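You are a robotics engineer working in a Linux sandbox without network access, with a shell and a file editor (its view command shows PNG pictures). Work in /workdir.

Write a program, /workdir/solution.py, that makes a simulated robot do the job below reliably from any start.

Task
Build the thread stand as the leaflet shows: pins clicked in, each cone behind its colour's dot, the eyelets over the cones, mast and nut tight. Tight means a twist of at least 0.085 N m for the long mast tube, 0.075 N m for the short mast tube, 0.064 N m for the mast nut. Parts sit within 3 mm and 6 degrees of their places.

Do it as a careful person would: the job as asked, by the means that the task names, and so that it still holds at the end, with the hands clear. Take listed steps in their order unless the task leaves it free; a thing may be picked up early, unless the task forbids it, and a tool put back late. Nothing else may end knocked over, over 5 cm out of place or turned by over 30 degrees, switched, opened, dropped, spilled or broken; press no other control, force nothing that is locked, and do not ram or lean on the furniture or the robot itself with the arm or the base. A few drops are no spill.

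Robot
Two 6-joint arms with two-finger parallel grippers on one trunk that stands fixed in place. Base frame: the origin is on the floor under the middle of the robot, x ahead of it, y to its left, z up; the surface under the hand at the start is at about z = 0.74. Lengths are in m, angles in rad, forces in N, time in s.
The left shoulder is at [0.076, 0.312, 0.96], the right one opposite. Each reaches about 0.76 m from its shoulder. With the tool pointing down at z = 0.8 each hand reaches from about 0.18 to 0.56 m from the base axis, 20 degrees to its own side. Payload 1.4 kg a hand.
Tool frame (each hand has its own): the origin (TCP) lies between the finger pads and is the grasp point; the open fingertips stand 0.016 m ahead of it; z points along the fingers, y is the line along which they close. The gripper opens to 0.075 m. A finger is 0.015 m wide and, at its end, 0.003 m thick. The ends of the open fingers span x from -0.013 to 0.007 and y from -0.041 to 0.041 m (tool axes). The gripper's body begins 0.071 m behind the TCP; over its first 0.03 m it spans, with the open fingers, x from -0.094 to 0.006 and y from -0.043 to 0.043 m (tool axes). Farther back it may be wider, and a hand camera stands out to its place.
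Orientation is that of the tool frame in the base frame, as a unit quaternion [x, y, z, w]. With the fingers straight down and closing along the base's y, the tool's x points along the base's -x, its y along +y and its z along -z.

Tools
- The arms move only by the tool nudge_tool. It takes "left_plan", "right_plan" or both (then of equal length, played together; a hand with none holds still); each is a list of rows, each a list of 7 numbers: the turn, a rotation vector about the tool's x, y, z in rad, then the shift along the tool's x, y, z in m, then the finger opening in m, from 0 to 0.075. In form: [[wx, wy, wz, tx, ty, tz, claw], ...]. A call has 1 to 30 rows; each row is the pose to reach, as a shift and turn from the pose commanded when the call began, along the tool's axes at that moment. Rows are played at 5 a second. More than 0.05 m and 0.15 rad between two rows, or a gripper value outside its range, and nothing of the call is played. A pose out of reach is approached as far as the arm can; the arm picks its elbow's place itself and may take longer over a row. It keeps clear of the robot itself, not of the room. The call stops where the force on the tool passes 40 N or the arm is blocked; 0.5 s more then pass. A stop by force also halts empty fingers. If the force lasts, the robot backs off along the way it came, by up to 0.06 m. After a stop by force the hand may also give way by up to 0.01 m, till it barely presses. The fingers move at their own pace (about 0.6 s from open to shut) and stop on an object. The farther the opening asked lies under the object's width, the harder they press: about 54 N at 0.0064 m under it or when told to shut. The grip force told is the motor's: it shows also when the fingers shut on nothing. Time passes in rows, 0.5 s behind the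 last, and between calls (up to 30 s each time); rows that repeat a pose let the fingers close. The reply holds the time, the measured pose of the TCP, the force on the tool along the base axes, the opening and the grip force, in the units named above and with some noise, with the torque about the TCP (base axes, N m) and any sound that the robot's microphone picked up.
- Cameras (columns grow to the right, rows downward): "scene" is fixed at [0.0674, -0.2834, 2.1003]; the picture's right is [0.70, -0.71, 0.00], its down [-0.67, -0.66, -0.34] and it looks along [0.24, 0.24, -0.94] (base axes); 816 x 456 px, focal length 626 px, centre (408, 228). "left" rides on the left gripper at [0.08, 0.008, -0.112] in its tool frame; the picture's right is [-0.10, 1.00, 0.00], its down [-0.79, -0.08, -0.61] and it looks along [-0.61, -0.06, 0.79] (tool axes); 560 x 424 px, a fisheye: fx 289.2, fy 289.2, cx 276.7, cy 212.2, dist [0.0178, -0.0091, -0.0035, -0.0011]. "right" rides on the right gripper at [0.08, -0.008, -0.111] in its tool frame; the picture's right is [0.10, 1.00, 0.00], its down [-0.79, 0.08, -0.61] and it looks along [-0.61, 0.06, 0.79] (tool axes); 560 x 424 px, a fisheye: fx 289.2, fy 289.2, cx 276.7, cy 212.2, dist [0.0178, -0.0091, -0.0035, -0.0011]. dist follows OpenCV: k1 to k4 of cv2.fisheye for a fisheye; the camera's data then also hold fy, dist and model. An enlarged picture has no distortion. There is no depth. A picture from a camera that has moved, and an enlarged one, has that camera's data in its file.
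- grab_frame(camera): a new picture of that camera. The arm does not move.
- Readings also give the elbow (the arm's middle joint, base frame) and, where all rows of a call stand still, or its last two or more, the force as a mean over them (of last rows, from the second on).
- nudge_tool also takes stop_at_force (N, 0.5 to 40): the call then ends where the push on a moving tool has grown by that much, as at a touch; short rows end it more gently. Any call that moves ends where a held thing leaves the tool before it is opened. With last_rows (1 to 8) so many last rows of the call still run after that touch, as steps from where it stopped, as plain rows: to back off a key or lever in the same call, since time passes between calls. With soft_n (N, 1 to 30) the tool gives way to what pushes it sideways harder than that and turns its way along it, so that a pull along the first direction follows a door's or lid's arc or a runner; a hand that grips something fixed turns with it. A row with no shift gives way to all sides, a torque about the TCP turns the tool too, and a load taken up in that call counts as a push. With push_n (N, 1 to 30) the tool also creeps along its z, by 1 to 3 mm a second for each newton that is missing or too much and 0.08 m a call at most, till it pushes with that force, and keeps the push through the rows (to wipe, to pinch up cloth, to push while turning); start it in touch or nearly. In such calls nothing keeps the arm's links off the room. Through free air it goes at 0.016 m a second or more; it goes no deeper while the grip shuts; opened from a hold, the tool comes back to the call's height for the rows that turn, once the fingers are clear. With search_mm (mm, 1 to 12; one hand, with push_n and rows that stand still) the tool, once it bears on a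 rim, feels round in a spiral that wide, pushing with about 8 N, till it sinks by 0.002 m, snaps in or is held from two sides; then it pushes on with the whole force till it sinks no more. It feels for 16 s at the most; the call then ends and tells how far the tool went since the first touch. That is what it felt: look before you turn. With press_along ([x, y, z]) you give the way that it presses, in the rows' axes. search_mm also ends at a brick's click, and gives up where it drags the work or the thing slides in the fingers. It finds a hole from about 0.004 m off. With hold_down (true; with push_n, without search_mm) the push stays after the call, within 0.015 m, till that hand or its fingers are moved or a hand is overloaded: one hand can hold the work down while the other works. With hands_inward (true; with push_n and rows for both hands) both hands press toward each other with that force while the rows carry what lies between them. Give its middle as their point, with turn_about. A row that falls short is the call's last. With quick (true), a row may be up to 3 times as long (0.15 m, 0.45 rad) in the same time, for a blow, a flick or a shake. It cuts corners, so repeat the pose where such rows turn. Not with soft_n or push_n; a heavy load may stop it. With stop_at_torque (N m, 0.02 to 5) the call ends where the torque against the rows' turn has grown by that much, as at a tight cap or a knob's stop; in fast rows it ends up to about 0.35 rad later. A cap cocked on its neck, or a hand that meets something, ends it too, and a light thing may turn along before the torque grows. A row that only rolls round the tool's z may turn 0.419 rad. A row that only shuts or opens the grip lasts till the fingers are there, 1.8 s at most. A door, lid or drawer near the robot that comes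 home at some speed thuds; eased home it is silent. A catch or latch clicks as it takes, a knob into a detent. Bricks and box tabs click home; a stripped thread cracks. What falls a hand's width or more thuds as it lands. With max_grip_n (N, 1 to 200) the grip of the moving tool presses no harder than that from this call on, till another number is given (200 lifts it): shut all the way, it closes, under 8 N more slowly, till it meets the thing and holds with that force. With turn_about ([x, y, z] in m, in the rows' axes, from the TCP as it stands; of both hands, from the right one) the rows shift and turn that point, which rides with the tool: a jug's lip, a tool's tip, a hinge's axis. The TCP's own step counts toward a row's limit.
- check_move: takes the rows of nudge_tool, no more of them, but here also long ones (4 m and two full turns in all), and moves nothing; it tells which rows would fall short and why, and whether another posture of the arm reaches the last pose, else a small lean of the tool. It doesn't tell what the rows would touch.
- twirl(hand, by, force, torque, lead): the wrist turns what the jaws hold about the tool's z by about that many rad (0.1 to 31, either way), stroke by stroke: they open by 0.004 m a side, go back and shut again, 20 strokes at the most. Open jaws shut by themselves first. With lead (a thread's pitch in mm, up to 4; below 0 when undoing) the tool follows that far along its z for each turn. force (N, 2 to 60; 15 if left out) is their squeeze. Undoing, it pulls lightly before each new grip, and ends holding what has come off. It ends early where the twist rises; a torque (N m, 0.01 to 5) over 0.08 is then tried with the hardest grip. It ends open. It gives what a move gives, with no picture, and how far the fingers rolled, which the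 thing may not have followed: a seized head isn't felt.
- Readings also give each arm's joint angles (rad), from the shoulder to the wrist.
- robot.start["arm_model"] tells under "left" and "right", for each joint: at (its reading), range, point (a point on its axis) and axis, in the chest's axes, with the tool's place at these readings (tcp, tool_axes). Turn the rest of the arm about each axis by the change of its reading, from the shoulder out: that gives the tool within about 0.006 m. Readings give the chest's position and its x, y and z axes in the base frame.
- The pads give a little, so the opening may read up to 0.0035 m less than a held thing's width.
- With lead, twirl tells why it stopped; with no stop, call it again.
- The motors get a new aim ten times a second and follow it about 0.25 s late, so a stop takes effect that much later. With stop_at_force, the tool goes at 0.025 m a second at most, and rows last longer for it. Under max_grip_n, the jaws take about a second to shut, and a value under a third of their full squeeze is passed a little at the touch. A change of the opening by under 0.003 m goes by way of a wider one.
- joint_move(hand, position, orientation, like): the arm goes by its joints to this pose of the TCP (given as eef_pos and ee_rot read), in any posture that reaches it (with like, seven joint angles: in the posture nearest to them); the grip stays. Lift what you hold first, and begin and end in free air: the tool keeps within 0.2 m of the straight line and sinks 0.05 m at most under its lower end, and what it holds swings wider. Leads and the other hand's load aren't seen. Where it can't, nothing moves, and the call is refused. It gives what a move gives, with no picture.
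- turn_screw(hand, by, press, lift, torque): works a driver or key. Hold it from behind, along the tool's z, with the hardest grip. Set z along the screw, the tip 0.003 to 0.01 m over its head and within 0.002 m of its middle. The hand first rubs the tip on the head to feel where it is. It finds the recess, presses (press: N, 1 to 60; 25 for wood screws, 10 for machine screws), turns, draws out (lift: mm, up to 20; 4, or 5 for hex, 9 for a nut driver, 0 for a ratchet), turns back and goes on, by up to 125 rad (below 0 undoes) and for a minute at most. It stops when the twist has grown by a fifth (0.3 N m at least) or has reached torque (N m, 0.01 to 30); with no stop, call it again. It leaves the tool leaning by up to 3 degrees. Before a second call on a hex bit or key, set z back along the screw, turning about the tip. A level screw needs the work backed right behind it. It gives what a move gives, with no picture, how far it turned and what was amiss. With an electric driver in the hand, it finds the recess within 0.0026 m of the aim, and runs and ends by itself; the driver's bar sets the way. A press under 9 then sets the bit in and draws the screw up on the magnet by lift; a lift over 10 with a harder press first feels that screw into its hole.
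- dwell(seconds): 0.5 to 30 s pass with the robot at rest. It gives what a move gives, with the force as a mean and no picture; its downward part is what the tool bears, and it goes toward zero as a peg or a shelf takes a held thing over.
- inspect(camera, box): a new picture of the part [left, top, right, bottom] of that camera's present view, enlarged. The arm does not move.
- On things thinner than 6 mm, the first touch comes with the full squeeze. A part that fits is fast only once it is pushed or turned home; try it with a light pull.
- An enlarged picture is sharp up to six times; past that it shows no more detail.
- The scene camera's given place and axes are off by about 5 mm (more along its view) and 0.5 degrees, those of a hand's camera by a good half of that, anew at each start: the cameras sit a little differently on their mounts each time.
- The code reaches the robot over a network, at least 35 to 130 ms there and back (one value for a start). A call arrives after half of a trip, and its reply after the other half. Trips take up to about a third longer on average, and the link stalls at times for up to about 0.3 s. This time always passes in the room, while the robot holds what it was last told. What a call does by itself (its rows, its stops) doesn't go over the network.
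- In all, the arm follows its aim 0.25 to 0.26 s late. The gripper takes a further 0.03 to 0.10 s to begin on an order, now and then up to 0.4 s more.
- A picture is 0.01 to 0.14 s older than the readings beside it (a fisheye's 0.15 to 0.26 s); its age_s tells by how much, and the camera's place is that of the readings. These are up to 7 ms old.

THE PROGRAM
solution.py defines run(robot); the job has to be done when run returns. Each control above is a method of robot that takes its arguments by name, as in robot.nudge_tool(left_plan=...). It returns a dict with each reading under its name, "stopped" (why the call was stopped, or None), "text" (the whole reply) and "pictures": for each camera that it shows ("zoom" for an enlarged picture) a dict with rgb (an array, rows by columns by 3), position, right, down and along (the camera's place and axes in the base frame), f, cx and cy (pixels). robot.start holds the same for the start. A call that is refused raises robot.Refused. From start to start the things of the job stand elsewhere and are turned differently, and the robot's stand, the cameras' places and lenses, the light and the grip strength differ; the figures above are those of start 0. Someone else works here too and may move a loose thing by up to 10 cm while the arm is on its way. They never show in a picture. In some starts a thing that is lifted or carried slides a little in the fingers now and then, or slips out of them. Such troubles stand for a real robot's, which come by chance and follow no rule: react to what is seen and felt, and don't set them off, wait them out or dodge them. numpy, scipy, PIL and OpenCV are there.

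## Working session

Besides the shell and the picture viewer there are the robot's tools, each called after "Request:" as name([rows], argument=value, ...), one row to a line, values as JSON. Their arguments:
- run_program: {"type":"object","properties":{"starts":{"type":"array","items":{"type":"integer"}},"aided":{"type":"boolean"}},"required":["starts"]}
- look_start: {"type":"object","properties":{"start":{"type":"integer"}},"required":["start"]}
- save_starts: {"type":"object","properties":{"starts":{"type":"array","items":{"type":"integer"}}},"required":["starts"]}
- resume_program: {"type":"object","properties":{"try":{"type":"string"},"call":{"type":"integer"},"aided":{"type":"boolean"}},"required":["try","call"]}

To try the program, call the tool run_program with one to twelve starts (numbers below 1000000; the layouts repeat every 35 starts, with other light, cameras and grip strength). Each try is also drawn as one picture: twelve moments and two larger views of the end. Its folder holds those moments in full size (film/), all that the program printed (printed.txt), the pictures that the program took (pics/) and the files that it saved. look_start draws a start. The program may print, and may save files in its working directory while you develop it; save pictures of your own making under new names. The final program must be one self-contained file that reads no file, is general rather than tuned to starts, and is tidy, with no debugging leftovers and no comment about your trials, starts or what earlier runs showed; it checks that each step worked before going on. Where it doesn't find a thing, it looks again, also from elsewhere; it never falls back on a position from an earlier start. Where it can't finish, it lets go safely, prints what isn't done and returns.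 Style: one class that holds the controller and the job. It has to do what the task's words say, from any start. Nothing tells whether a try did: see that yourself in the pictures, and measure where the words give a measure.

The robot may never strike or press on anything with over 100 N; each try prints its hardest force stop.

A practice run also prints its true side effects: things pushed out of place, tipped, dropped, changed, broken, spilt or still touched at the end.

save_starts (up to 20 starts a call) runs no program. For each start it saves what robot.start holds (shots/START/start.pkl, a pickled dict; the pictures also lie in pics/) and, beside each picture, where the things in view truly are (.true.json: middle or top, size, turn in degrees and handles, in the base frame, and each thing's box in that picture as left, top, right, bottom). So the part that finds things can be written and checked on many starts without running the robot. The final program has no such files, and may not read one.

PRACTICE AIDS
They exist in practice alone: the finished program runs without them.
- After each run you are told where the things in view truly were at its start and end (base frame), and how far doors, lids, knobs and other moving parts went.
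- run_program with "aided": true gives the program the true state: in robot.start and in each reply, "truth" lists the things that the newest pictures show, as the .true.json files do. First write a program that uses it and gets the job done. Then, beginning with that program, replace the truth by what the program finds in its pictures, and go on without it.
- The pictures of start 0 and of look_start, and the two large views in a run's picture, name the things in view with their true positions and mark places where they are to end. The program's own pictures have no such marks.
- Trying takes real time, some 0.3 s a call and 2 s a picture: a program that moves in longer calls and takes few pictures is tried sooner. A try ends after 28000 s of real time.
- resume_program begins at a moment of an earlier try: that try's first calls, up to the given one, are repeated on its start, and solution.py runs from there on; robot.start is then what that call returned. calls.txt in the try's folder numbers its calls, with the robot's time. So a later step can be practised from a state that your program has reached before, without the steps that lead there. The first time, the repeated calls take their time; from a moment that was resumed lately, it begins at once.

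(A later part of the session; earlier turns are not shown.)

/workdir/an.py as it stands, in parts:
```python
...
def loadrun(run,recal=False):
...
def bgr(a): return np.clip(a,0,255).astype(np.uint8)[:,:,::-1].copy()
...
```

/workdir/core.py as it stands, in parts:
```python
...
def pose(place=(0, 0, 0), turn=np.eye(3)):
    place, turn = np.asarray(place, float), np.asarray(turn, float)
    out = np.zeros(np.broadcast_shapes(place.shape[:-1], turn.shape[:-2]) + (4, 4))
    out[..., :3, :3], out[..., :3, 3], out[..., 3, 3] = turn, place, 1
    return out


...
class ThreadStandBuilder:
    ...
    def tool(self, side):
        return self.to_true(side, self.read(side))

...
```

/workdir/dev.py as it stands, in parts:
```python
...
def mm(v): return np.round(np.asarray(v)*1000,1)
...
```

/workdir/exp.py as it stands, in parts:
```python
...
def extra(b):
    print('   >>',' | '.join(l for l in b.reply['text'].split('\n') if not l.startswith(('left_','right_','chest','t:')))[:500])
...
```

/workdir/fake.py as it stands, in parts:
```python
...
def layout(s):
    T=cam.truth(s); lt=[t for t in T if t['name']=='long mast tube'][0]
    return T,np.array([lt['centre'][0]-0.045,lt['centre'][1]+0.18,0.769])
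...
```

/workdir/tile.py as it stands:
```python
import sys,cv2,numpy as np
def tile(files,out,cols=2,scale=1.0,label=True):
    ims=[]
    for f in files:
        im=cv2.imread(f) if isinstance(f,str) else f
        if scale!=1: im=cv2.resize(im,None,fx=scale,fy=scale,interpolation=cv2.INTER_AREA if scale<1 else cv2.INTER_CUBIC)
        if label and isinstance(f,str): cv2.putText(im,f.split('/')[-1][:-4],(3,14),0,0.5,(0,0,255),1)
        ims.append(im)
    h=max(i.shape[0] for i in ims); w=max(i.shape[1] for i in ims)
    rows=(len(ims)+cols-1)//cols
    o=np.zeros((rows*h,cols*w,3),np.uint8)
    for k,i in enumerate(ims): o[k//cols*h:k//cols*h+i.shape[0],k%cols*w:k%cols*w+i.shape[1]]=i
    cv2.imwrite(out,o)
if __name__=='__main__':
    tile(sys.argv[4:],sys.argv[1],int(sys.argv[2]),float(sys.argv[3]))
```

View /workdir/runs/027_start251/film.png

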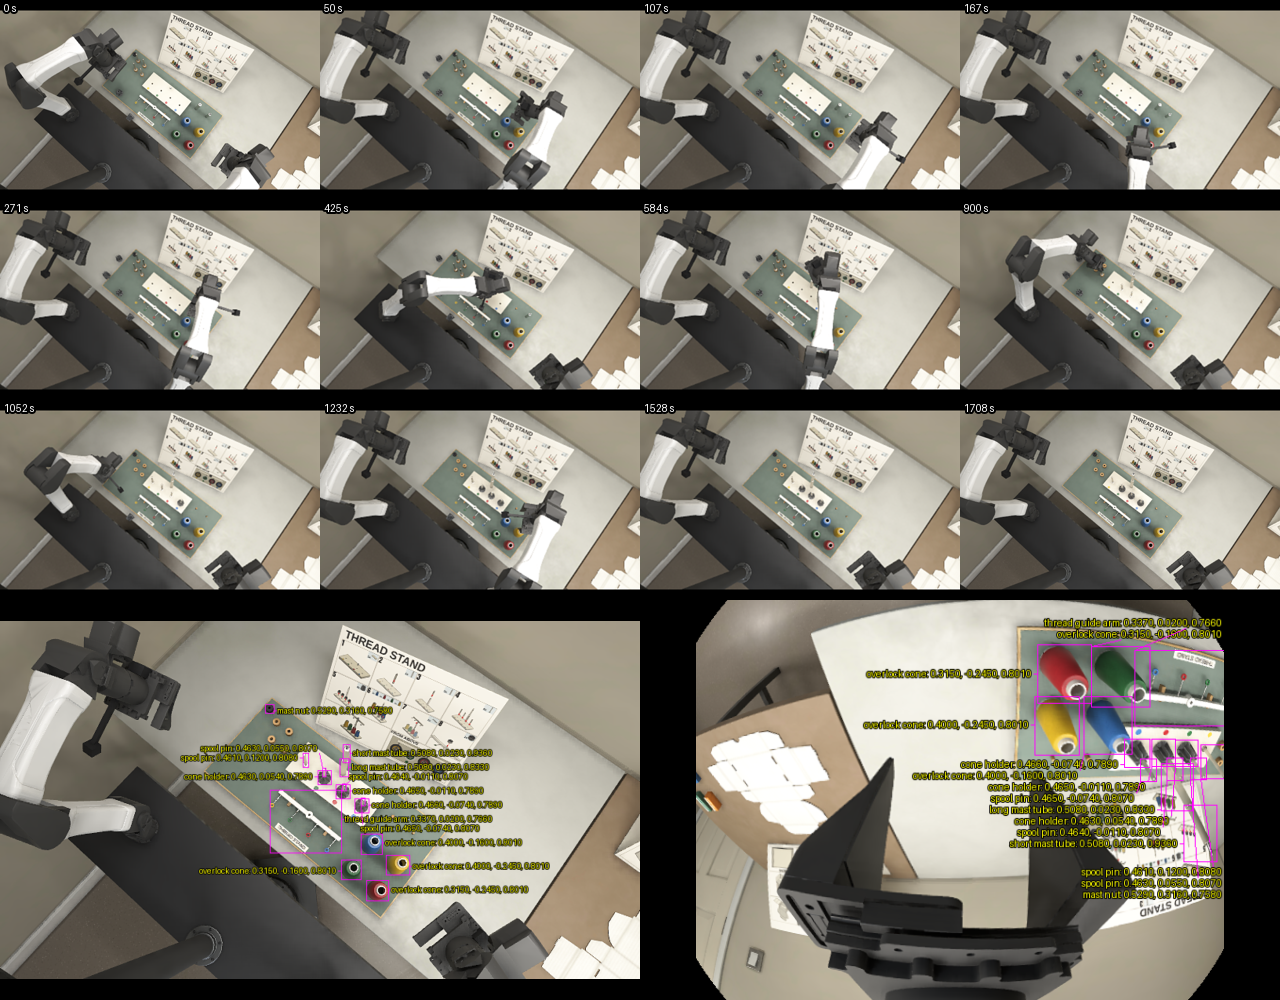

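```bash
cd /workdir; cat an.py; sed -n 815,830p runs/027_start251/calls.txt | cut -c1-300; ls runs/027_start251/pics | tail -30
```

```text
import sys; sys.path.insert(0,'/workdir')
from dev import *
from tile import tile
np.set_printoptions(precision=3,suppress=True,linewidth=200)
def loadrun(run,recal=False):
    D=pickle.load(open(f'/workdir/runs/{run}/log.pkl','rb'))
    b=ThreadStandBuilder(Record(start=D['start']))
    for s in SIDES: b.arms[s].__dict__.update(D['arms'][s])
    V=[]
    import glob
    fs=sorted([f for f in glob.glob(f'/workdir/runs/{run}/pics/*.png') if not f.split('/')[-1].startswith('000')],key=lambda f:int(f.split('/')[-1].split('_')[0]))
    for k,d in enumerate(D['views']):
        v=Record(**d); V.append(v)
        if 'rgb' not in d:
            v.file=fs[k]; v.rgb=cv2.imread(fs[k])[:,:,::-1].copy()
            if v.whole: b.reply=v.reply; v.free=b.free_mask(v.side)
        v.whole=hasattr(v,'free') or d.get('whole',False); v.maps={}; v.pose0=v.pose; b.place_view(v)
        if hasattr(v,'free'): v.free=v.free.astype(np.float32)*unhidden(v,v.pose,b.trunk(v.side))
    if recal:
        import re
        for a in b.arms.values(): a.eye=a.mount; a.eye_shifts=[]; a.sightings=[]; a.fit=np.r_[a.fit[:9],np.zeros(9)]; a.masks.clear()
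        for v in V[:recal if recal>1 else 24]:
            if not v.whole: break
            b.learn_from(v)
        for v in V:
            b.place_view(v)
            if v.whole and hasattr(v,'reply'): b.reply=v.reply; v.free=b.free_mask(v.side)*unhidden(v,v.pose,b.trunk(v.side))
    b.reply=[r for n,a,r in D['log'] if 'left_eef_pos' in r][-1]; b.saved=D['parts']
    return b,V,D['log']
def bgr(a): return np.clip(a,0,255).astype(np.uint8)[:,:,::-1].copy()
def overlay(v,items,gain=0.8,scale=1):
    im=bgr(255*(v.rgb/255)**gain)
    if scale!=1: im=cv2.resize(im,None,fx=scale,fy=scale,interpolation=cv2.INTER_CUBIC)
    for kind,F in items:
        ln=outline(SHAPES[kind],F,v,[])
        for q in ln.pixels: cv2.circle(im,tuple(np.rint(((q+.5)*scale-.5)*16).astype(int)),10,(0,0,255),-1,cv2.LINE_AA,4)
    return im
def crop(v,items,centre,half=0.04,out=200):
    c=project(v,centre); h=half*v.f/np.linalg.norm(centre-v.pose[:3,3]); k=out/(2*h)
    M=np.array([[k,0,out/2-k*c[0]],[0,k,out/2-k*c[1]]]); im=bgr(cv2.warpAffine(255*(v.rgb/255)**0.7,M,(out,out),flags=cv2.INTER_CUBIC))
    for kind,F in items:
        for q in outline(SHAPES[kind],F,v,[]).pixels: cv2.circle(im,tuple(np.rint((M@[*q,1])*16).astype(int)),10,(0,0,255),-1,cv2.LINE_AA,4)
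    return im
def sideview(v,origin,ex,ey,xr,yr,res,grid=0.01,gain=1):
    xs=np.arange(xr[0],xr[1],res); ys=np.arange(yr[1],yr[0],-res)
    P=np.array(origin)+xs[None,:,None]*np.array(ex)+ys[:,None,None]*np.array(ey)
    im=bgr(255*(np.maximum(sample(v.rgb,project(v,P)),0)/255)**(1/gain))
    ov=im.copy()
    for k in range(int(np.ceil(xr[0]/grid)),int(xr[1]/grid)+1):
        x=int(round((k*grid-xr[0])/res)); cv2.line(ov,(x,0),(x,len(ys)),(0,255,255) if k else (0,0,255),1); cv2.putText(im,'%d'%round(k*grid*1000),(x+1,10),0,0.33,(255,0,255),1);cv2.putText(ov,'%d'%round(k*grid*1000),(x+1,10),0,0.33,(255,0,255),1)
    for k in range(int(np.ceil(yr[0]/grid)),int(yr[1]/grid)+1):
        y=int(round((yr[1]-k*grid)/res)); cv2.line(ov,(0,y),(len(xs),y),(0,255,255) if k else (0,0,255),1); cv2.putText(im,'%d'%round(k*grid*1000),(1,y-1),0,0.33,(255,0,255),1);cv2.putText(ov,'%d'%round(k*grid*1000),(1,y-1),0,0.33,(255,0,255),1)
    return cv2.addWeighted(im,0.7,ov,0.3,0)

def truth_of(run):
    import fake
    T,O=fake.layout(int(run.split('start')[1])%35); out=[]
    for t in T:
        if t['name'] in KIND:
            k=KIND[t['name']]; c=np.array(t['centre'])-O; col=None
            if k=='cone': col=[['green','red'],['blue','yellow']][int(c[0]>-0.098)][int(c[1]<-0.222)]
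            out.append(Record(kind=k,centre=c,tilt=t['tilt'],yaw=t['yaw'],colour=col))
    return out

def restore(b,v):
    b.parts=v.state['parts']; b.stud=b.parts[0]; b.plate=v.state['plate']; b.reply=v.reply; b.searching=False
    for k,a in b.arms.items(): a.held=b.parts[v.state['held'][k][0]] if v.state['held'][k] else None; a.aim=b.read(k)
815 1376.9 s nudge_tool
816 1377.8 s nudge_tool
817 1377.9 s inspect
818 1379.2 s nudge_tool
819 1380.2 s nudge_tool
820 1381.2 s nudge_tool
821 1382.1 s nudge_tool
822 1383.1 s nudge_tool
823 1384.1 s nudge_tool
824 1387.0 s nudge_tool
825 1387.8 s nudge_tool
826 1390.4 s nudge_tool
827 1395.2 s nudge_tool
828 1396.2 s nudge_tool
829 1399.8 s nudge_tool
830 1399.9 s grab_frame
966_right.json
966_right.png
968_right.json
968_right.png
970_right.json
970_right.png
973_left.json
973_left.png
975_left.json
975_left.png
977_left.json
977_left.png
979_left.json
979_left.png
982_right.json
982_right.png
984_right.json
984_right.png
986_right.json
986_right.png
989_left.json
989_left.png
991_left.json
991_left.png
993_left.json
993_left.png
996_right.json
996_right.png
998_right.json
998_right.png
```

```bash
cd /workdir; python - <<'E'
from an import *
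ims=[]
for run,calls in (('027_start251',(817,)),('027_start252',(880,))):
    b,V,L=loadrun(run)
    for v in V:
        if (run.endswith('251') and 790<v.n<=817) or (run.endswith('252') and 820<v.n<=882):
            print(run,v.n,v.whole,v.side,mm(v.pose[:3,3]))
E
ls runs/027_start251/pics | grep -E "^(80|81)" | grep png;  ls runs/027_start252/pics | grep -E "^(82|88|87)" | grep png
```

```text
027_start251 795 True left [-143.  230.  284.]
027_start251 797 True left [-64.5  21.9 309.1]
027_start251 799 True left [-308.1  206.1  269.7]
027_start251 801 True left [-307.2   84.7  272.5]
027_start251 803 True left [-325.5  171.8  298.9]
027_start251 804 False left [-325.5  171.8  298.9]
027_start251 806 True left [-116.6  265.2  252.8]
027_start251 807 False left [-116.6  265.2  252.8]
027_start251 810 True left [-299.   -52.4  299.6]
027_start251 811 False left [-299.   -52.4  299.6]
027_start251 813 True left [-293.4  342.1  366.5]
027_start251 814 True right [-284.  -384.4  363.5]
027_start251 817 False right [-84.2  -1.   73.9]
027_start252 822 True left [-236.4  336.6  363.1]
027_start252 823 True right [-231.1 -384.1  371.6]
027_start252 825 False left [-231.6  306.6  176.8]
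027_start252 828 True left [-227.4  397.1  300.6]
027_start252 830 True left [-228.   188.8  310. ]
027_start252 832 True left [-100.6  353.6  312.1]
027_start252 835 True left [-97.8 204.8 310.8]
027_start252 838 True left [-218.6  -51.2  242. ]
027_start252 840 True left [-111.9   94.8  300.5]
027_start252 843 True right [-119.4 -160.3  310.7]
027_start252 845 True right [  46.6 -436.1  299.3]
027_start252 847 True right [ -74.1 -317.4  309.4]
027_start252 850 True left [-49.5 475.9 277.3]
027_start252 852 True left [  9.6 215.2 283.4]
027_start252 855 True right [-110.9 -496.7  272.1]
027_start252 857 True right [  12.8 -235.6  310.4]
027_start252 860 True left [ 48.4 263.9 273. ]
027_start252 862 True left [-127.7  278.6  244. ]
027_start252 864 True left [-30.8  57.7 243.2]
027_start252 867 True right [-238.8 -241.   311.1]
027_start252 869 True right [-101.4 -130.8  242.7]
027_start252 871 True right [-30.8 -18.4 244.4]
027_start252 873 True right [  11.6 -577.5  271.4]
027_start252 875 True left [-236.2  337.5  363. ]
027_start252 876 True right [-231.6 -386.2  370.4]
027_start252 878 False left [-231.5  307.6  178.7]
800_right.png
803_left.png
805_left.png
808_right.png
810_right.png
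812_right.png
815_left.png
817_left.png
876_zoom.png
878_left.png
879_right.png
881_zoom.png
884_left.png
886_left.png
888_left.png
```

```bash
cd /workdir; python - <<'E'
from an import *
ims=[]
for run,calls in (('027_start251',(799,801,817,811)),('027_start252',(825,828,832,878))):
    b,V,L=loadrun(run)
    for v in V:
        if v.n in calls:
            im=bgr(255*(v.rgb/255)**0.7); s=420/im.shape[0]; im=cv2.resize(im,None,fx=s,fy=s); ims.append(cv2.copyMakeBorder(im[:, :560],0,420-im.shape[0],0,max(0,560-im.shape[1]),cv2.BORDER_CONSTANT))
cv2.imwrite('/tmp/a.png',np.vstack([np.hstack(ims[:4]),np.hstack(ims[4:8])]))
E
```

```text
(no output)
```

View /tmp/a.png

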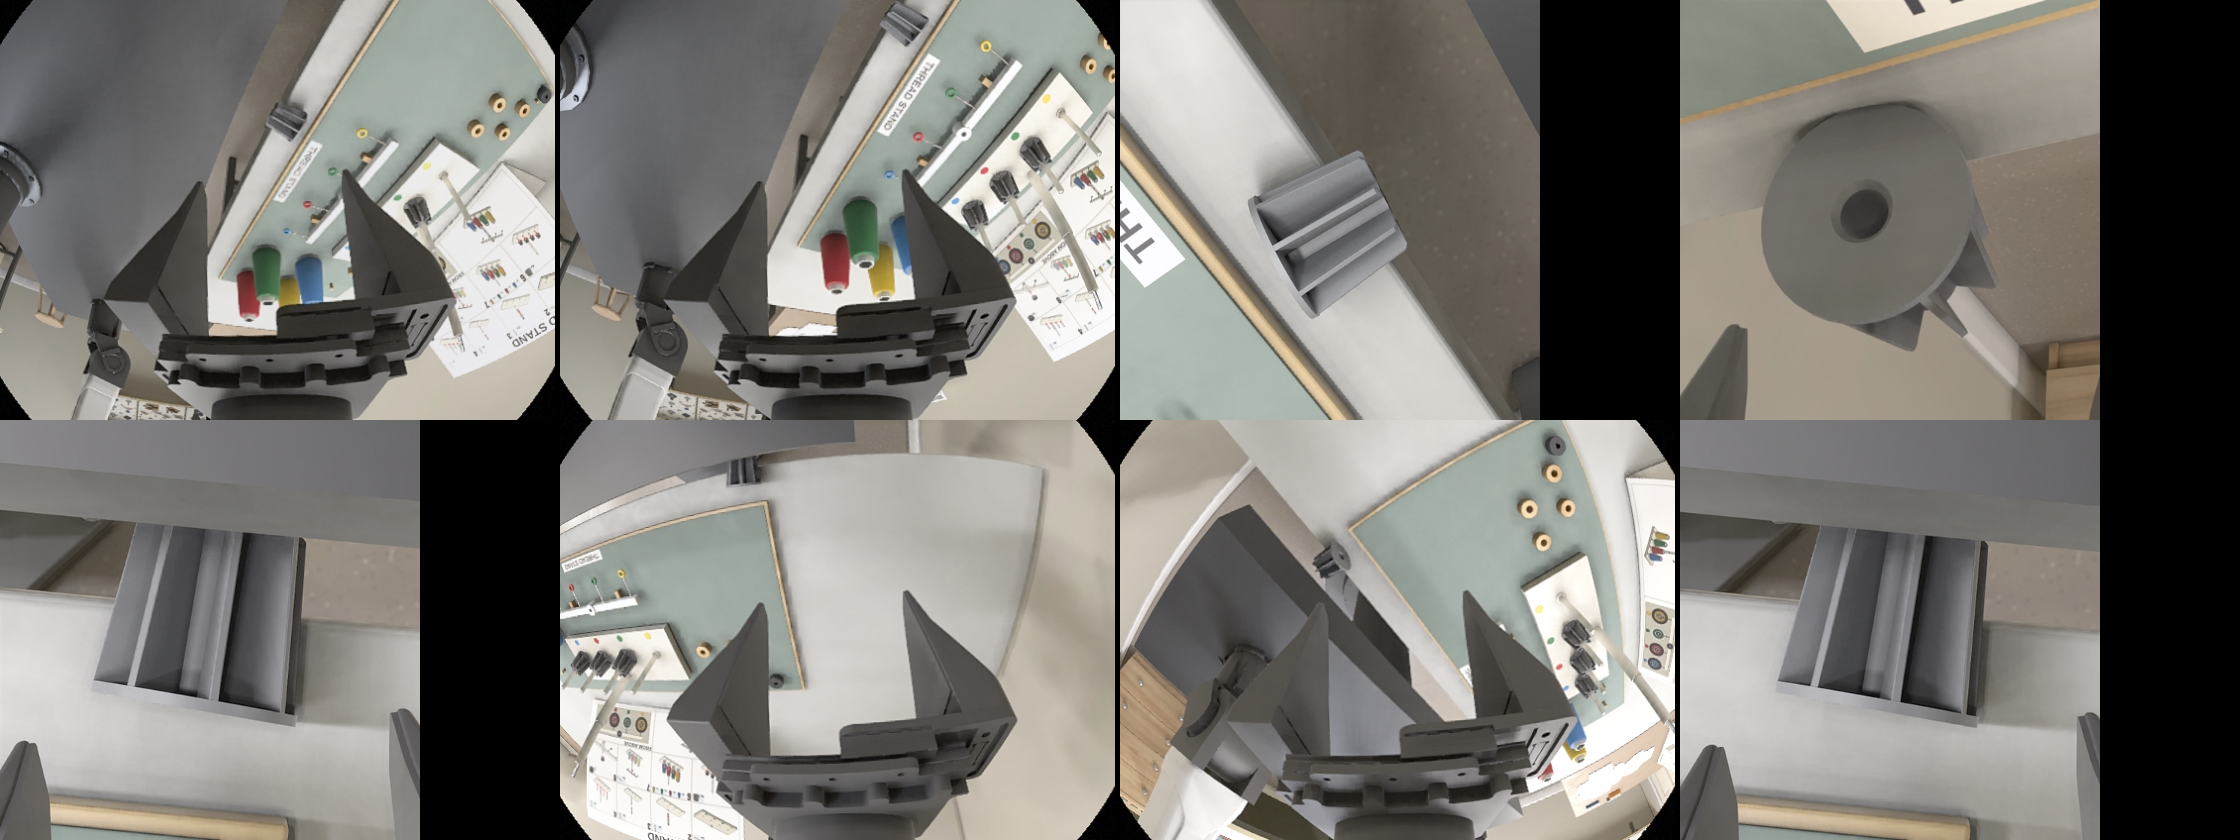

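```bash
cd /workdir; python - <<'E'
from an import *
import fake
rows=[]
for n in range(35):
    T,O=fake.layout(n)
    for t in T:
        if t['name']=='cone holder':
            c=mm(np.array(t['centre'])-O)
            if c[0]<-185 or c[0]>110 or abs(c[1])>400: rows.append((c[0],n,c,t['tilt'],t['yaw'],O))
for r in sorted(rows,key=lambda r:r[0]): print(r[1],r[2],r[3],r[4],'O',r[5],'base x %.3f'%(r[2][0]/1000+r[5][0]))
E
python - <<'E'
import sys; sys.path.insert(0,'/workdir')
from an import *
for run,a,z in (('027_start251',816,826),('027_start252',877,889)):
    b,V,L=loadrun(run)
    for i in range(a,z):
        n,arg,r=L[i]
        if 'left_eef_pos' not in r: continue
        b.reply=r; s='right' if '251' in run else 'left'
        T=b.tool(s); print(i+1,n,mm(T[:3,3]),T[:3,2].round(2),T[:3,1].round(2),r[s+'_force'],r[s+'_finger_gap'],r.get('heard'),r['t'], len(arg.get(s+'_plan',[])))
E
```

```text
7 [-229.  301.  -12.] 97 -105.0 O [0.405 0.02  0.769] base x 0.176
6 [-226.   70.  -12.] 97 -65.0 O [0.455 0.02  0.769] base x 0.229
34 [-212.  187.   -7.] 17 -179.0 O [0.505 0.02  0.769] base x 0.293
3 [-211.  170.  -12.] 0 135.0 O [ 0.505 -0.08   0.769] base x 0.294
14 [-211.  204.  -12.] 0 34.0 O [ 0.505 -0.03   0.769] base x 0.294
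16 [-211.   27.   -7.] 18 -53.0 O [0.405 0.02  0.769] base x 0.194
18 [-211.   86.  -12.] 0 -153.0 O [ 0.455 -0.03   0.769] base x 0.244
27 [-211.  170.   -7.] 18 -144.0 O [0.455 0.07  0.769] base x 0.244
33 [-211.   63.  -12.] 0 143.0 O [0.455 0.07  0.769] base x 0.244
2 [-210.  258.  -12.] 0 -2.0 O [ 0.505 -0.13   0.769] base x 0.295
19 [-210.  242.   -7.] 19 -98.0 O [ 0.505 -0.08   0.769] base x 0.295
20 [-210.  118.  -12.] 0 67.0 O [0.505 0.02  0.769] base x 0.295
27 [-210.  -82.  -12.] 0 168.0 O [0.455 0.07  0.769] base x 0.245
29 [-210.   98.   -7.] 19 70.0 O [ 0.455 -0.03   0.769] base x 0.245
31 [-210.  135.   -7.] 19 112.0 O [0.405 0.07  0.769] base x 0.195
10 [-209.  218.  -12.] 0 -167.0 O [0.405 0.07  0.769] base x 0.196
11 [-209.  315.   -7.] 19 123.0 O [ 0.405 -0.03   0.769] base x 0.196
13 [-209.   91.   -7.] 19 -64.0 O [0.405 0.02  0.769] base x 0.196
16 [-209.   96.   -7.] 19 -85.0 O [0.405 0.02  0.769] base x 0.196
33 [-209.  198.   -7.] 19 41.0 O [0.455 0.07  0.769] base x 0.246
1 [-208.  194.   -7.] 20 140.0 O [ 0.505 -0.03   0.769] base x 0.297
3 [-208.  -30.   -7.] 20 40.0 O [ 0.505 -0.08   0.769] base x 0.297
5 [-208.   44.   -7.] 20 -141.0 O [0.405 0.02  0.769] base x 0.197
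9 [-208.    7.   -7.] 20 91.0 O [0.505 0.07  0.769] base x 0.297
12 [-208.  155.   -6.] 20 -70.0 O [ 0.455 -0.03   0.769] base x 0.247
15 [-208.  241.   -7.] 20 -107.0 O [ 0.505 -0.08   0.769] base x 0.297
25 [-208.  248.   -7.] 20 94.0 O [ 0.505 -0.08   0.769] base x 0.297
0 [-207.   19.   -6.] 21 -134.0 O [ 0.505 -0.08   0.769] base x 0.298
1 [-207.  280.   -6.] 21 -159.0 O [ 0.505 -0.03   0.769] base x 0.298
26 [-207.  233.   -6.] 21 31.0 O [ 0.455 -0.08   0.769] base x 0.248
29 [-207.  171.   -6.] 21 -96.0 O [ 0.455 -0.03   0.769] base x 0.248
24 [-204.  246.   -6.] 24 131.0 O [ 0.455 -0.03   0.769] base x 0.251
29 [-203.  -77.   -5.] 26 -21.0 O [ 0.455 -0.03   0.769] base x 0.252
21 [-202.  -18.   -5.] 28 -12.0 O [0.405 0.02  0.769] base x 0.203
4 [-201.   47.   -5.] 31 175.0 O [ 0.405 -0.03   0.769] base x 0.204
24 [-200.  333.   -6.] 22 63.0 O [ 0.455 -0.03   0.769] base x 0.255
8 [-195.  322.   -5.] 33 -119.0 O [ 0.405 -0.03   0.769] base x 0.210
8 [-188.  193.   -1.] 0 104.0 O [ 0.405 -0.03   0.769] base x 0.217
1 [-186.   64.   -1.] 0 -150.0 O [ 0.505 -0.03   0.769] base x 0.319
30 [112. 347. -12.] 0 22.0 O [0.405 0.02  0.769] base x 0.517
22 [115. 357. -12.] 0 -113.0 O [ 0.355 -0.03   0.769] base x 0.470
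10 [120. 338.  -7.] 19 124.0 O [0.405 0.07  0.769] base x 0.525
8 [122. 350. -12.] 0 78.0 O [ 0.405 -0.03   0.769] base x 0.527
9 [123. 362. -12.] 0 60.0 O [0.505 0.07  0.769] base x 0.628
32 [125. 340. -12.] 0 -1.0 O [ 0.405 -0.13   0.769] base x 0.530
24 [130. 245. -12.] 0 95.0 O [ 0.455 -0.03   0.769] base x 0.585
20 [131. 252. -12.] 0 46.0 O [0.505 0.02  0.769] base x 0.636
11 [133. 283. -12.] 0 -2.0 O [ 0.405 -0.03   0.769] base x 0.538
28 [133. 266. -12.] 0 -9.0 O [ 0.405 -0.03   0.769] base x 0.538
12 [135. 266. -12.] 0 -52.0 O [ 0.455 -0.03   0.769] base x 0.590
14 [143. 315. -12.] 0 166.0 O [ 0.505 -0.03   0.769] base x 0.648
17 [150. 309. -12.] 0 155.0 O [0.455 0.02  0.769] base x 0.605
22 [153. 265. -12.] 0 31.0 O [ 0.355 -0.03   0.769] base x 0.508
24 [154. 325. -12.] 0 -107.0 O [ 0.455 -0.03   0.769] base x 0.609
25 [163. 270. -12.] 0 -85.0 O [ 0.505 -0.08   0.769] base x 0.668
23 [172. 246. -12.] 0 169.0 O [0.405 0.02  0.769] base x 0.577
818 nudge_tool [-200.3   58.3   30.1] [-0.53  0.31 -0.79] [-0.5  -0.87 -0.  ] [-2.2, -1.6, 0.1] 0.0537 None 1379.2 2
819 nudge_tool [-205.    61.9   23. ] [-0.53  0.31 -0.79] [-0.5  -0.87 -0.  ] [0.2, -0.9, -0.3] 0.0537 None 1380.2 2
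820 nudge_tool [-208.8   64.5   16.1] [-0.53  0.31 -0.79] [-0.5  -0.87 -0.  ] [0.7, -0.3, 0.4] 0.0537 None 1381.2 2
821 nudge_tool [-213.5   66.3    7.9] [-0.53  0.31 -0.79] [-0.5  -0.87 -0.  ] [0.4, -0.1, 0.5] 0.0537 None 1382.1 2
822 nudge_tool [-218.1   70.     1.8] [-0.53  0.31 -0.79] [-0.5  -0.87 -0.  ] [-0.4, 0.6, 0.5] 0.0537 None 1383.1 2
823 nudge_tool [-221.1   70.6   -3.8] [-0.53  0.31 -0.79] [-0.5  -0.87 -0.  ] [0.0, 0.2, 1.0] 0.0537 None 1384.1 2
824 nudge_tool [-222.7   70.8   -4.8] [-0.54  0.31 -0.79] [-0.5  -0.87  0.  ] [0.7, -0.2, -0.4] 0.0 thud 1387.0 3
825 nudge_tool [-223.7   70.8   -5.6] [-0.54  0.31 -0.79] [-0.5  -0.87  0.  ] [0.9, 0.7, -0.1] 0.0 None 1387.8 1
826 nudge_tool [-198.6   55.1   31.2] [-0.54  0.31 -0.78] [-0.5  -0.86  0.  ] [0.6, 0.2, -1.1] 0.054 None 1390.4 8
879 nudge_tool [-208.8  304.4   32.1] [-0.41 -0.07 -0.91] [-0.18  0.98 -0.  ] [0.1, 0.3, 0.2] 0.0542 None 1451.1 2
880 nudge_tool [-211.8  303.5   23.4] [-0.41 -0.07 -0.91] [-0.18  0.98 -0.  ] [0.7, 0.7, 1.1] 0.0542 None 1452.0 2
881 nudge_tool [-214.9  303.3   15.4] [-0.41 -0.08 -0.91] [-0.18  0.98 -0.  ] [0.1, -0.1, 0.6] 0.0542 None 1453.0 2
882 nudge_tool [-219.6  302.5    7.1] [-0.41 -0.07 -0.91] [-0.18  0.98 -0.  ] [0.4, 1.4, 1.1] 0.0542 None 1454.0 2
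883 nudge_tool [-224.2  302.4   -1.4] [-0.41 -0.08 -0.91] [-0.18  0.98  0.  ] [-0.1, 0.2, 1.0] 0.0542 None 1454.9 2
884 nudge_tool [-225.7  302.1   -5.2] [-0.41 -0.08 -0.91] [-0.18  0.98  0.  ] [3.4, 1.6, 7.9] 0.0538 None 1455.9 2
885 nudge_tool [-226.1  301.8   -5.2] [-0.41 -0.08 -0.91] [-0.18  0.98  0.  ] [3.8, 0.8, 10.4] 0.0538 None 1456.9 2
886 nudge_tool [-226.1  301.5   -5.2] [-0.41 -0.08 -0.91] [-0.18  0.98  0.  ] [3.5, 1.3, 10.6] 0.0538 None 1457.8 2
887 nudge_tool [-228.6  300.2   -5.1] [-0.42 -0.08 -0.9 ] [-0.18  0.98 -0.  ] [4.3, 0.9, 10.2] 0.0 thud, thud 1461.2 3
888 nudge_tool [-229.1  300.1   -5. ] [-0.42 -0.08 -0.9 ] [-0.19  0.98 -0.  ] [5.7, 0.1, 10.9] 0.0 None 1462.0 1
889 nudge_tool [-208.6  306.4   35.5] [-0.42 -0.07 -0.91] [-0.18  0.98  0.01] [0.9, 0.2, -0.2] 0.0544 None 1464.6 8
```

```bash
cd /workdir; cat > /tmp/s.py <<'E'
import re,sys
for f in sys.argv[1:]:
    out=[]; extra=[]
    for l in open(f):
        if re.match(r'^[a-z].* t \d',l) and 'call' in l: out.append([l.split(' t ')[0]+('*' if 'array' in l else ''),''])
        elif not out: continue
        elif l.startswith('  pick'): out[-1][1]+='(%s)'%l.split()[-2]
        elif l.startswith('  hover'): out[-1][1]+='h'
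        elif l.startswith('   held'): out[-1][1]+=l.split()[1]
        elif 'PECK' in l: out[-1][1]+='P'
        elif 'WIGGLE' in l: out[-1][1]+='W'
        elif l.startswith('    closer'): out[-1][1]+='c'
        elif l.startswith('   cand'): out[-1][1]+='?'
        elif l.startswith('  seen'): out[-1][1]+='s'
        elif l.startswith('  tighten'): out[-1][1]+='T'
        elif l.startswith('  plate'): out[-1][1]+=' plate'+re.sub(r'\s+',' ',l[l.index('['):].strip())
        elif '!!' in l: out[-1][1]+='!'
        elif 'heard' in l: out[-1][1]+='<'+l.split('heard ')[1].split(' call')[0].replace('snap','S')+'>'
        elif l.startswith(('Stopped','While','Trace')): extra.append(l.strip())
    print(f.split('/')[1],'; '.join(a+b for a,b in out),*extra)
E
python /tmp/s.py runs/027_*/out.txt; grep -h "watch" runs/027_*/out.txt | awk '{k=$2; n=$4; s=$5; if(n>0){b=int(s*10); h[k" "b]++} else z[k]++} END{for(x in h) print x,h[x]; for(x in z) print x,"unseen",z[x]}' | sort
```

```text
027_start247 long tube(0.54)h2sT plate[-0.4 1.1 -0. ] 0.19; short tube(0.61)h2sT plate[ 0.4 0.6 -0. ] -0.03; pin(0.48)h2<S>; pin(0.54)h2<S>; pin(0.58)h2<S>; pin(0.53)h2PP<S>; holder(0.44)h2s; holder(0.69)h2s; holder(0.43)h2s; holder(0.79)h2s; blue cone(0.77)h2s; red cone(0.72)h2s; green cone(0.66)h1PPs; yellow cone(0.74)h2s; arm(0.72)h2s; nut*(0.28)?; nut(0.53)h1sT plate[ 0.2 -2.1 -0.3] -0.18
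027_start251 long tube(0.57)h2sT plate[10.1 2.3 -0. ] 1.12; short tube(0.62)h2PPPPPPPh2sT plate[10.6 1.8 -0. ] 1.47; pin(0.6)h2<S>; pin(0.73)h2<S>; pin(0.59)h2<S>; pin(0.72)h2<S>; holder(0.28)?c; holder(0.58)h2s; holder(0.56)h2h2s; holder(0.68)h2s; holder*(0.23)?c?c; holder*(0.24)!!!?c; holder*(0.44)<thud> Stopped: a holder is not to be found. Not done: holder, blue cone, red cone, green cone, yellow cone, arm, nut.
027_start252 long tube(0.71)h2sT plate[-0.7 0.8 -0. ] 0.04; short tube(0.52)h2sT plate[-0.8 -0.4 -0. ] -0.13; pin(0.59)h2PPPPPPPh2<S>; pin(0.61)h2<S>; pin(0.53)h2<S>; pin(0.65)h2<S>; holder(0.31)h2s; holder(0.22)?; holder(0.38)h2Ps; holder(0.45)h2s; holder*(0.14)?c?c; holder*(0.12)<thud, thud>?c?c?c?c?c?c Stopped: a holder is not to be found. Not done: holder, blue cone, red cone, green cone, yellow cone, arm, nut.
027_start255 long tube(0.69)h2sT plate[-0.3 -2.1 -0. ] -0.08; short tube(0.54)h2sT plate[-0.6 -2.4 -0. ] -0.11; pin(0.53)h2<S>; pin(0.56)h2<S>; pin(0.53)h2<S>; pin(0.61)h2<S>; holder(0.02)?c; holder(0.59)h2s; holder(0.41)h2s; holder(0.77)h2s; holder(0.3)h1PPWs; blue cone(0.62)h2s; red cone(0.71)h2s; green cone(0.73)h1s; yellow cone(0.69)h1s; arm(0.66)h2s; nut*(0.33); nut(0.54)h2ssT plate[ 1.1 -0.5 -0.3] 0.04
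027_start259 long tube(0.54)h2sT plate[-0.3 -1.3 -0. ] -0.15; short tube(0.63)h2sT plate[ 0.4 -1.5 -0. ] -0.16; pin(0.55)h2<S>; pin(0.51)h1PP<S>; pin(0.46)h2<S>; pin(0.54)h2<S>; holder(0.66)h2WWWs; holder(0.71)h2s; holder(0.67)h2s; holder(0.79)h2s; blue cone(0.73)h2s; red cone(0.69)h2s; green cone(0.74)h1s; yellow cone(0.67)h2s; arm(0.71)h2s; nut(0.6)h1PPsT plate[-2.4 -0.6 -0.3] 0.02
027_start267 long tube(0.48)h2sT plate[ 1.2 0.2 -0. ] 0.04; short tube(0.56)h2sT plate[ 0.9 0. -0. ] 0.2; pin(0.58)h2<S>; pin(0.45)h2<S>; pin(0.64)h2<S>; pin(0.63)h2<S>; holder(0.59)h!2s; holder(0.69)h2s; holder(0.36)h2s; holder*(0.31)!?c; holder(0.79)h1s; blue cone(0.68)h2s; red cone!; red cone(0.71)h2s; green cone(0.67)h2s; yellow cone(0.69)h2s; arm(0.65)h2s; nut(0.6)h2sT plate[ 0.9 1.6 -0.3] 0.13
cone 4 4
cone 5 116
cone 6 148
cone 7 2
cone unseen 41
holder 5 1
holder 6 68
holder 7 104
holder unseen 46
```

```bash
cd /workdir; for s in 255 247 267 259; do echo == $s; awk '/CHECKPOINT e14/{p=1} p' runs/027_start$s/out.txt | grep -v "feed\|watch\|guide" | awk '/stroke/{n++; L[n]=$0; next} {if(n){for(i=n-3;i<=n;i++)print L[i]; n=0}; print}' | cut -c1-200; done
```

```text
== 255
CHECKPOINT e14 call 879 t 1436.9 cpu 192
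arm t 1440.7 call 880 right lean 45 1.7 [] 
  pick right at [-97.6  -0.5  -7.8] axis [0. 0. 1.] fit [ 0.2  2.5 -1.2] 0.66 182
  shut 18.8 36.4 [1.6 0.6 0.5] trim [ 0.8  1.2 -2.1] TRUE [ 2.3 -2.  -1.4] tilt 0 yaw -90
  hover 0.92 0.0 heading 83
   held 2 ([0.6, -1.7, 0.3], [0.7, 1.1], 0.48, 312) ([0.5, -1.6, 0.2], [0.6, 1.1], 0.5, 311) TRUE [-3.5 -0.6 -0.3] tilt 2 yaw -90
  seen right [ 4.3  2.5 -0.3] [ 0.8  0.8 -0.3] 0.46 198 TRUE [ 0.6  2.5 -0. ] tilt 0 yaw -90
CHECKPOINT e15 call 913 t 1483.5 cpu 194
nut t 1487.3 call 914 left lean 0 7.2 [array([-95., 190., -20.])] 
  pick left at [ 75.9 280.7 -22. ] axis [ 0.01 -0.04  1.  ] fit [ 1.5 -0.4 -0.3] 0.33 43
  shut 22.9 21.3 [ 0.1  0.8 -1.2] trim [ 3.7 -1.3 -1.9] TRUE [-2.1  0.5  4.3] tilt 0 yaw -90
nut t 1525.8 call 935 left lean 45 3.7 [] 
  pick left at [-94.6 189.5 -20.6] axis [ 0.01 -0.01  1.  ] fit [ 2.1 -1.8  1.1] 0.54 40
  shut 23.1 21.4 [ 0.   0.6 -0. ] trim [ 2.7  0.9 -0.6] TRUE [-3.6  2.7  2.5] tilt 0 yaw -154
  hover 1.18 0.0 heading -55
   held 2 ([0.1, -0.3, 1.6], [-0.3, 1.5], 0.41, 48) ([-2.6, 5.3, 3.0], [2.4, -1.3], 0.5, 45) TRUE [-5.9  2.9  1.7] tilt 1 yaw -139
  seen left [3.  0.1 1. ] [ 0.5  0.6 -0. ] 0.34 39 TRUE [-1.4  1.5 -0. ] tilt 0 yaw 178
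  seen right [2.6 1.1 1.2] [ 0.2  2.2 -0. ] 0.51 80 TRUE [-1.4  1.5 -0. ] tilt 0 yaw 178
  tighten left 18 [ 3.   1.8 -1.3] 0.57 TRUE [-1.4  1.5  6. ] tilt 0 yaw 178
   stroke 17 5.67 0 23.1 0.03 [-3.5, 0.3, 0.8] [ 0.3  1.  -0.6] [ 0.  -0.3  0.6]
   stroke 17 6.02 0 23.1 0.05 [-3.2, -0.4, 0.1] [-0.3  0.1  1.3] [ 0.2 -0.5  0.3]
   stroke 7 6.17 1 22.8 -0.11 [-0.4, -0.1, -1.2] [ 0.6 -1.1 -0.4] [ 0.1 -0.3  0.2]
   stroke 2 6.21 2 23.0 -0.07 [-1.5, 1.0, -2.0] [1.7 0.9 0.3] [-0.1 -0.9 -0.4]
  plate left 4 [ 1.1 -0.5 -0.3] 0.04
CHECKPOINT e16 call 1043 t 1839.6 cpu 210
== 247
CHECKPOINT e14 call 855 t 1339.3 cpu 168
arm t 1343.6 call 856 right lean 49 1.9 [] 
  pick right at [-96.8  -0.1  -8.2] axis [-0.  0.  1.] fit [ 1.3  2.8 -1.8] 0.72 190
  shut 18.8 37.2 [ 1.1 -0.8 -0.4] trim [-0.3  0.3 -0.5] TRUE [-1.6 -2.6 -0.3] tilt 0 yaw -90
  hover 0.97 0.0 heading 77
   held 2 ([0.4, -1.8, 0.2], [0.1, 0.8], 0.56, 273) ([0.4, -1.8, 0.2], [0.1, 0.8], 0.56, 273) TRUE [-4.1  1.2  0.8] tilt 1 yaw -90
  seen right [ 2.8 -0.2 -1. ] [0.6 0.6 0.7] 0.6 175 TRUE [-0.4 -1.5  0. ] tilt 0 yaw -89
CHECKPOINT e15 call 889 t 1385.7 cpu 170
nut t 1390.1 call 890 left lean 45 7.4 [array([-125.,   -5.,  -20.])] 
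  pick left at [ 75.  278.4 -18.4] axis [-0.04  0.18  0.98] fit [-0.3 -0.3 -0.6] 0.28 40
   cand nut None [ 75. 282. -13.] 0 0.71 TRUE [-0.3 -1.8  2. ] tilt 0 yaw -90
nut t 1422.8 call 902 right lean 52 4.4 [] 
  pick right at [ 75.3 281.8 -20. ] axis [ 0. -0.  1.] fit [ 2.4 -2.5 -0.2] 0.53 39
  shut 22.8 21.9 [-0.3  0.4 -2. ] trim [ 0.7 -1.2 -3.5] TRUE [-2.3  0.4  4.2] tilt 1 yaw -90
  hover 1.98 0.0 heading 60
   held 1 ([-0.1, 0.9, 1.6], [-0.6, 0.2], 0.71, 23) ([3.7, 6.2, 1.0], [-2.4, -1.1], 0.73, 21) TRUE [-4.  -2.5  1.7] tilt 1 yaw -70
  seen right [-0.2 -1.  -0.8] [-0.1  1.2 -0. ] 0.72 38 TRUE [-2.4 -0.5  0. ] tilt 0 yaw -113
  tighten right 18 [ 1.6 -0.8 -0.6] 0.56 TRUE [-2.4 -0.5  6. ] tilt 0 yaw -113
   stroke 17 5.67 0 23.1 0.08 [-1.9, -2.8, -0.1] [-1.4 -0.1 -2.5] [ 1.  -0.1 -0.4]
   stroke 17 6.02 0 22.7 0.05 [-1.6, -4.1, 0.0] [-0.8 -0.6 -0.8] [ 1.  -0.3 -0.3]
   stroke 7 6.17 1 22.6 -0.05 [-2.4, -0.4, -3.0] [ 0.9  0.4 -0.4] [ 0.9 -0.3 -0.2]
   stroke 0 6.17 2 22.7 -0.08 [-3.5, 1.0, -0.3] [-0.2  0.7 -2. ] [ 0.5 -0.4 -0.6]
  plate right 4 [ 0.2 -2.1 -0.3] -0.18
CHECKPOINT e16 call 1004 t 1711.6 cpu 185
== 267
CHECKPOINT e14 call 1016 t 1634.3 cpu 205
arm t 1639.4 call 1017 left lean 45 1.8 [] 
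  pick left at [-96.9   0.1  -9.3] axis [0. 0. 1.] fit [-1.3 -1.9  0.4] 0.65 175
  shut 19.0 37.5 [ 1.3 -0.8 -0.2] trim [ 0.6 -0.   0.5] TRUE [ 1.1  1.7 -1.5] tilt 0 yaw -90
  hover 0.92 0.0 heading -90
   held 2 ([0.6, 1.2, 0.9], [0.9, -0.7], 0.55, 294) ([0.4, 1.0, 0.8], [1.0, -0.5], 0.55, 301) TRUE [-3.8  0.7  0.1] tilt 1 yaw -89
  seen left [4.4 1.2 3.7] [-1.4 -0.7  0.8] 0.39 171 TRUE [-0.9 -0.1 -0. ] tilt 0 yaw -89
CHECKPOINT e15 call 1052 t 1686.0 cpu 208
nut t 1690.6 call 1053 left lean 45 3.1 [] 
  pick left at [ 76.6 280.6 -20. ] axis [ 0. -0.  1.] fit [-0.9 -0.6 -0.6] 0.6 39
  shut 22.5 20.8 [ 0.8 -1.3 -0.3] trim [ 0.9 -0.6  1.3] TRUE [-1.6 -0.2  2.7] tilt 1 yaw -90
  hover 1.05 0.0 heading -65
   held 2 ([-0.4, 2.4, 0.8], [-0.1, -0.8], 0.55, 51) ([-1.4, 2.9, 1.0], [-0.1, -2.5], 0.56, 49) TRUE [-4.7 -0.8 -0.8] tilt 2 yaw 174
  seen left [ 2.4 -2.1 -0.7] [-2.3  2.2 -0. ] 0.5 39 TRUE [-1.9  0.8 -0. ] tilt 0 yaw 130
  tighten left 18 [ 3.   1.1 -0.1] 0.5 TRUE [-1.9  0.8  6. ] tilt 0 yaw 130
   stroke 17 5.67 0 23.2 0.02 [-1.6, -2.2, -0.6] [-0.6 -0.1 -0.9] [-0.  -1.2 -0.2]
   stroke 17 6.02 0 23.1 0.08 [-4.3, 0.8, 0.4] [-0.6 -0.1 -0.1] [-0.4 -1.  -0.3]
   stroke 7 6.17 1 22.9 -0.04 [-1.2, 1.3, 0.3] [ 1.  -1.4  0.8] [-0.5 -1.1 -0.7]
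   stroke 1 6.19 2 22.9 -0.11 [-0.9, 2.9, -4.0] [ 0.1 -0.9 -0.3] [-0.5 -0.3 -0.4]
  plate left 4 [ 0.9  1.6 -0.3] 0.13
CHECKPOINT e16 call 1156 t 1986.4 cpu 213
== 259
CHECKPOINT e14 call 809 t 1308.8 cpu 156
arm t 1314.7 call 810 right lean 52 1.9 [] 
  pick right at [-97.4   0.1  -8.8] axis [-0.  0.  1.] fit [-0.2  2.1 -1.5] 0.71 176
  shut 19.0 34.7 [ 1.8 -0.4  0.6] trim [ 2.   1.9 -0. ] TRUE [ 2.5 -2.1  0.1] tilt 0 yaw -90
  hover 0.98 0.0 heading 77
   held 2 ([0.9, -2.8, 0.6], [0.4, 1.4], 0.53, 266) ([0.1, -1.2, 1.0], [-0.2, 1.0], 0.51, 262) TRUE [-3.4 -0.1 -1.1] tilt 1 yaw -90
  seen right [0.2 3.6 1. ] [0.4 0.3 0.1] 0.61 170 TRUE [-1.4  0.5  0. ] tilt 0 yaw -90
CHECKPOINT e15 call 843 t 1358.6 cpu 159
nut t 1363.0 call 844 left lean 52 3.8 [] 
  pick left at [ 75.5 280.  -20. ] axis [ 0. -0.  1.] fit [0.3 0.9 0.5] 0.6 39
  shut 22.9 22.1 [ 0.9 -0.2 -0.9] trim [-0.9  2.2 -1.4] TRUE [-1.4 -1.1  1.5] tilt 0 yaw -90
  hover 1.82 0.0 heading -35
   held 1 ([0.8, -0.4, -0.3], [-0.1, 0.0], 0.75, 28) ([3.5, -2.5, -0.9], [-0.2, 0.1], 0.77, 26) TRUE [-4.7  0.8  0.6] tilt 1 yaw -164
   PECK
   PECK
  seen left [ 2.7 -0.4 -0.1] [-1.3  0.6 -0. ] 0.61 39 TRUE [-2.4  0.6  0. ] tilt 0 yaw 152
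  tighten right 15 [-0.9  3.1  0.8] 0.66 TRUE [-2.4  0.6  6. ] tilt 0 yaw 152
   stroke 14 5.83 0 23.1 0.07 [-2.8, -3.7, -0.9] [-0.2 -0.7 -2.7] [-0.4 -0.5 -0.7]
   stroke 14 6.13 0 23.3 0.05 [-1.3, -3.3, -0.3] [-0.1 -0.6 -0.1] [-0.4 -0.5 -0.8]
   stroke 2 6.17 1 22.9 -0.03 [-3.0, -0.8, -2.4] [-0.2  0.8  0.2] [-0.5 -0.5 -0.9]
   stroke 0 6.17 2 22.6 -0.11 [-4.0, -0.1, -0.6] [-0.9  1.1 -2.5] [-0.5 -0.8 -1.2]
  plate right 4 [-2.4 -0.6 -0.3] 0.02
CHECKPOINT e16 call 971 t 1675.6 cpu 164
```

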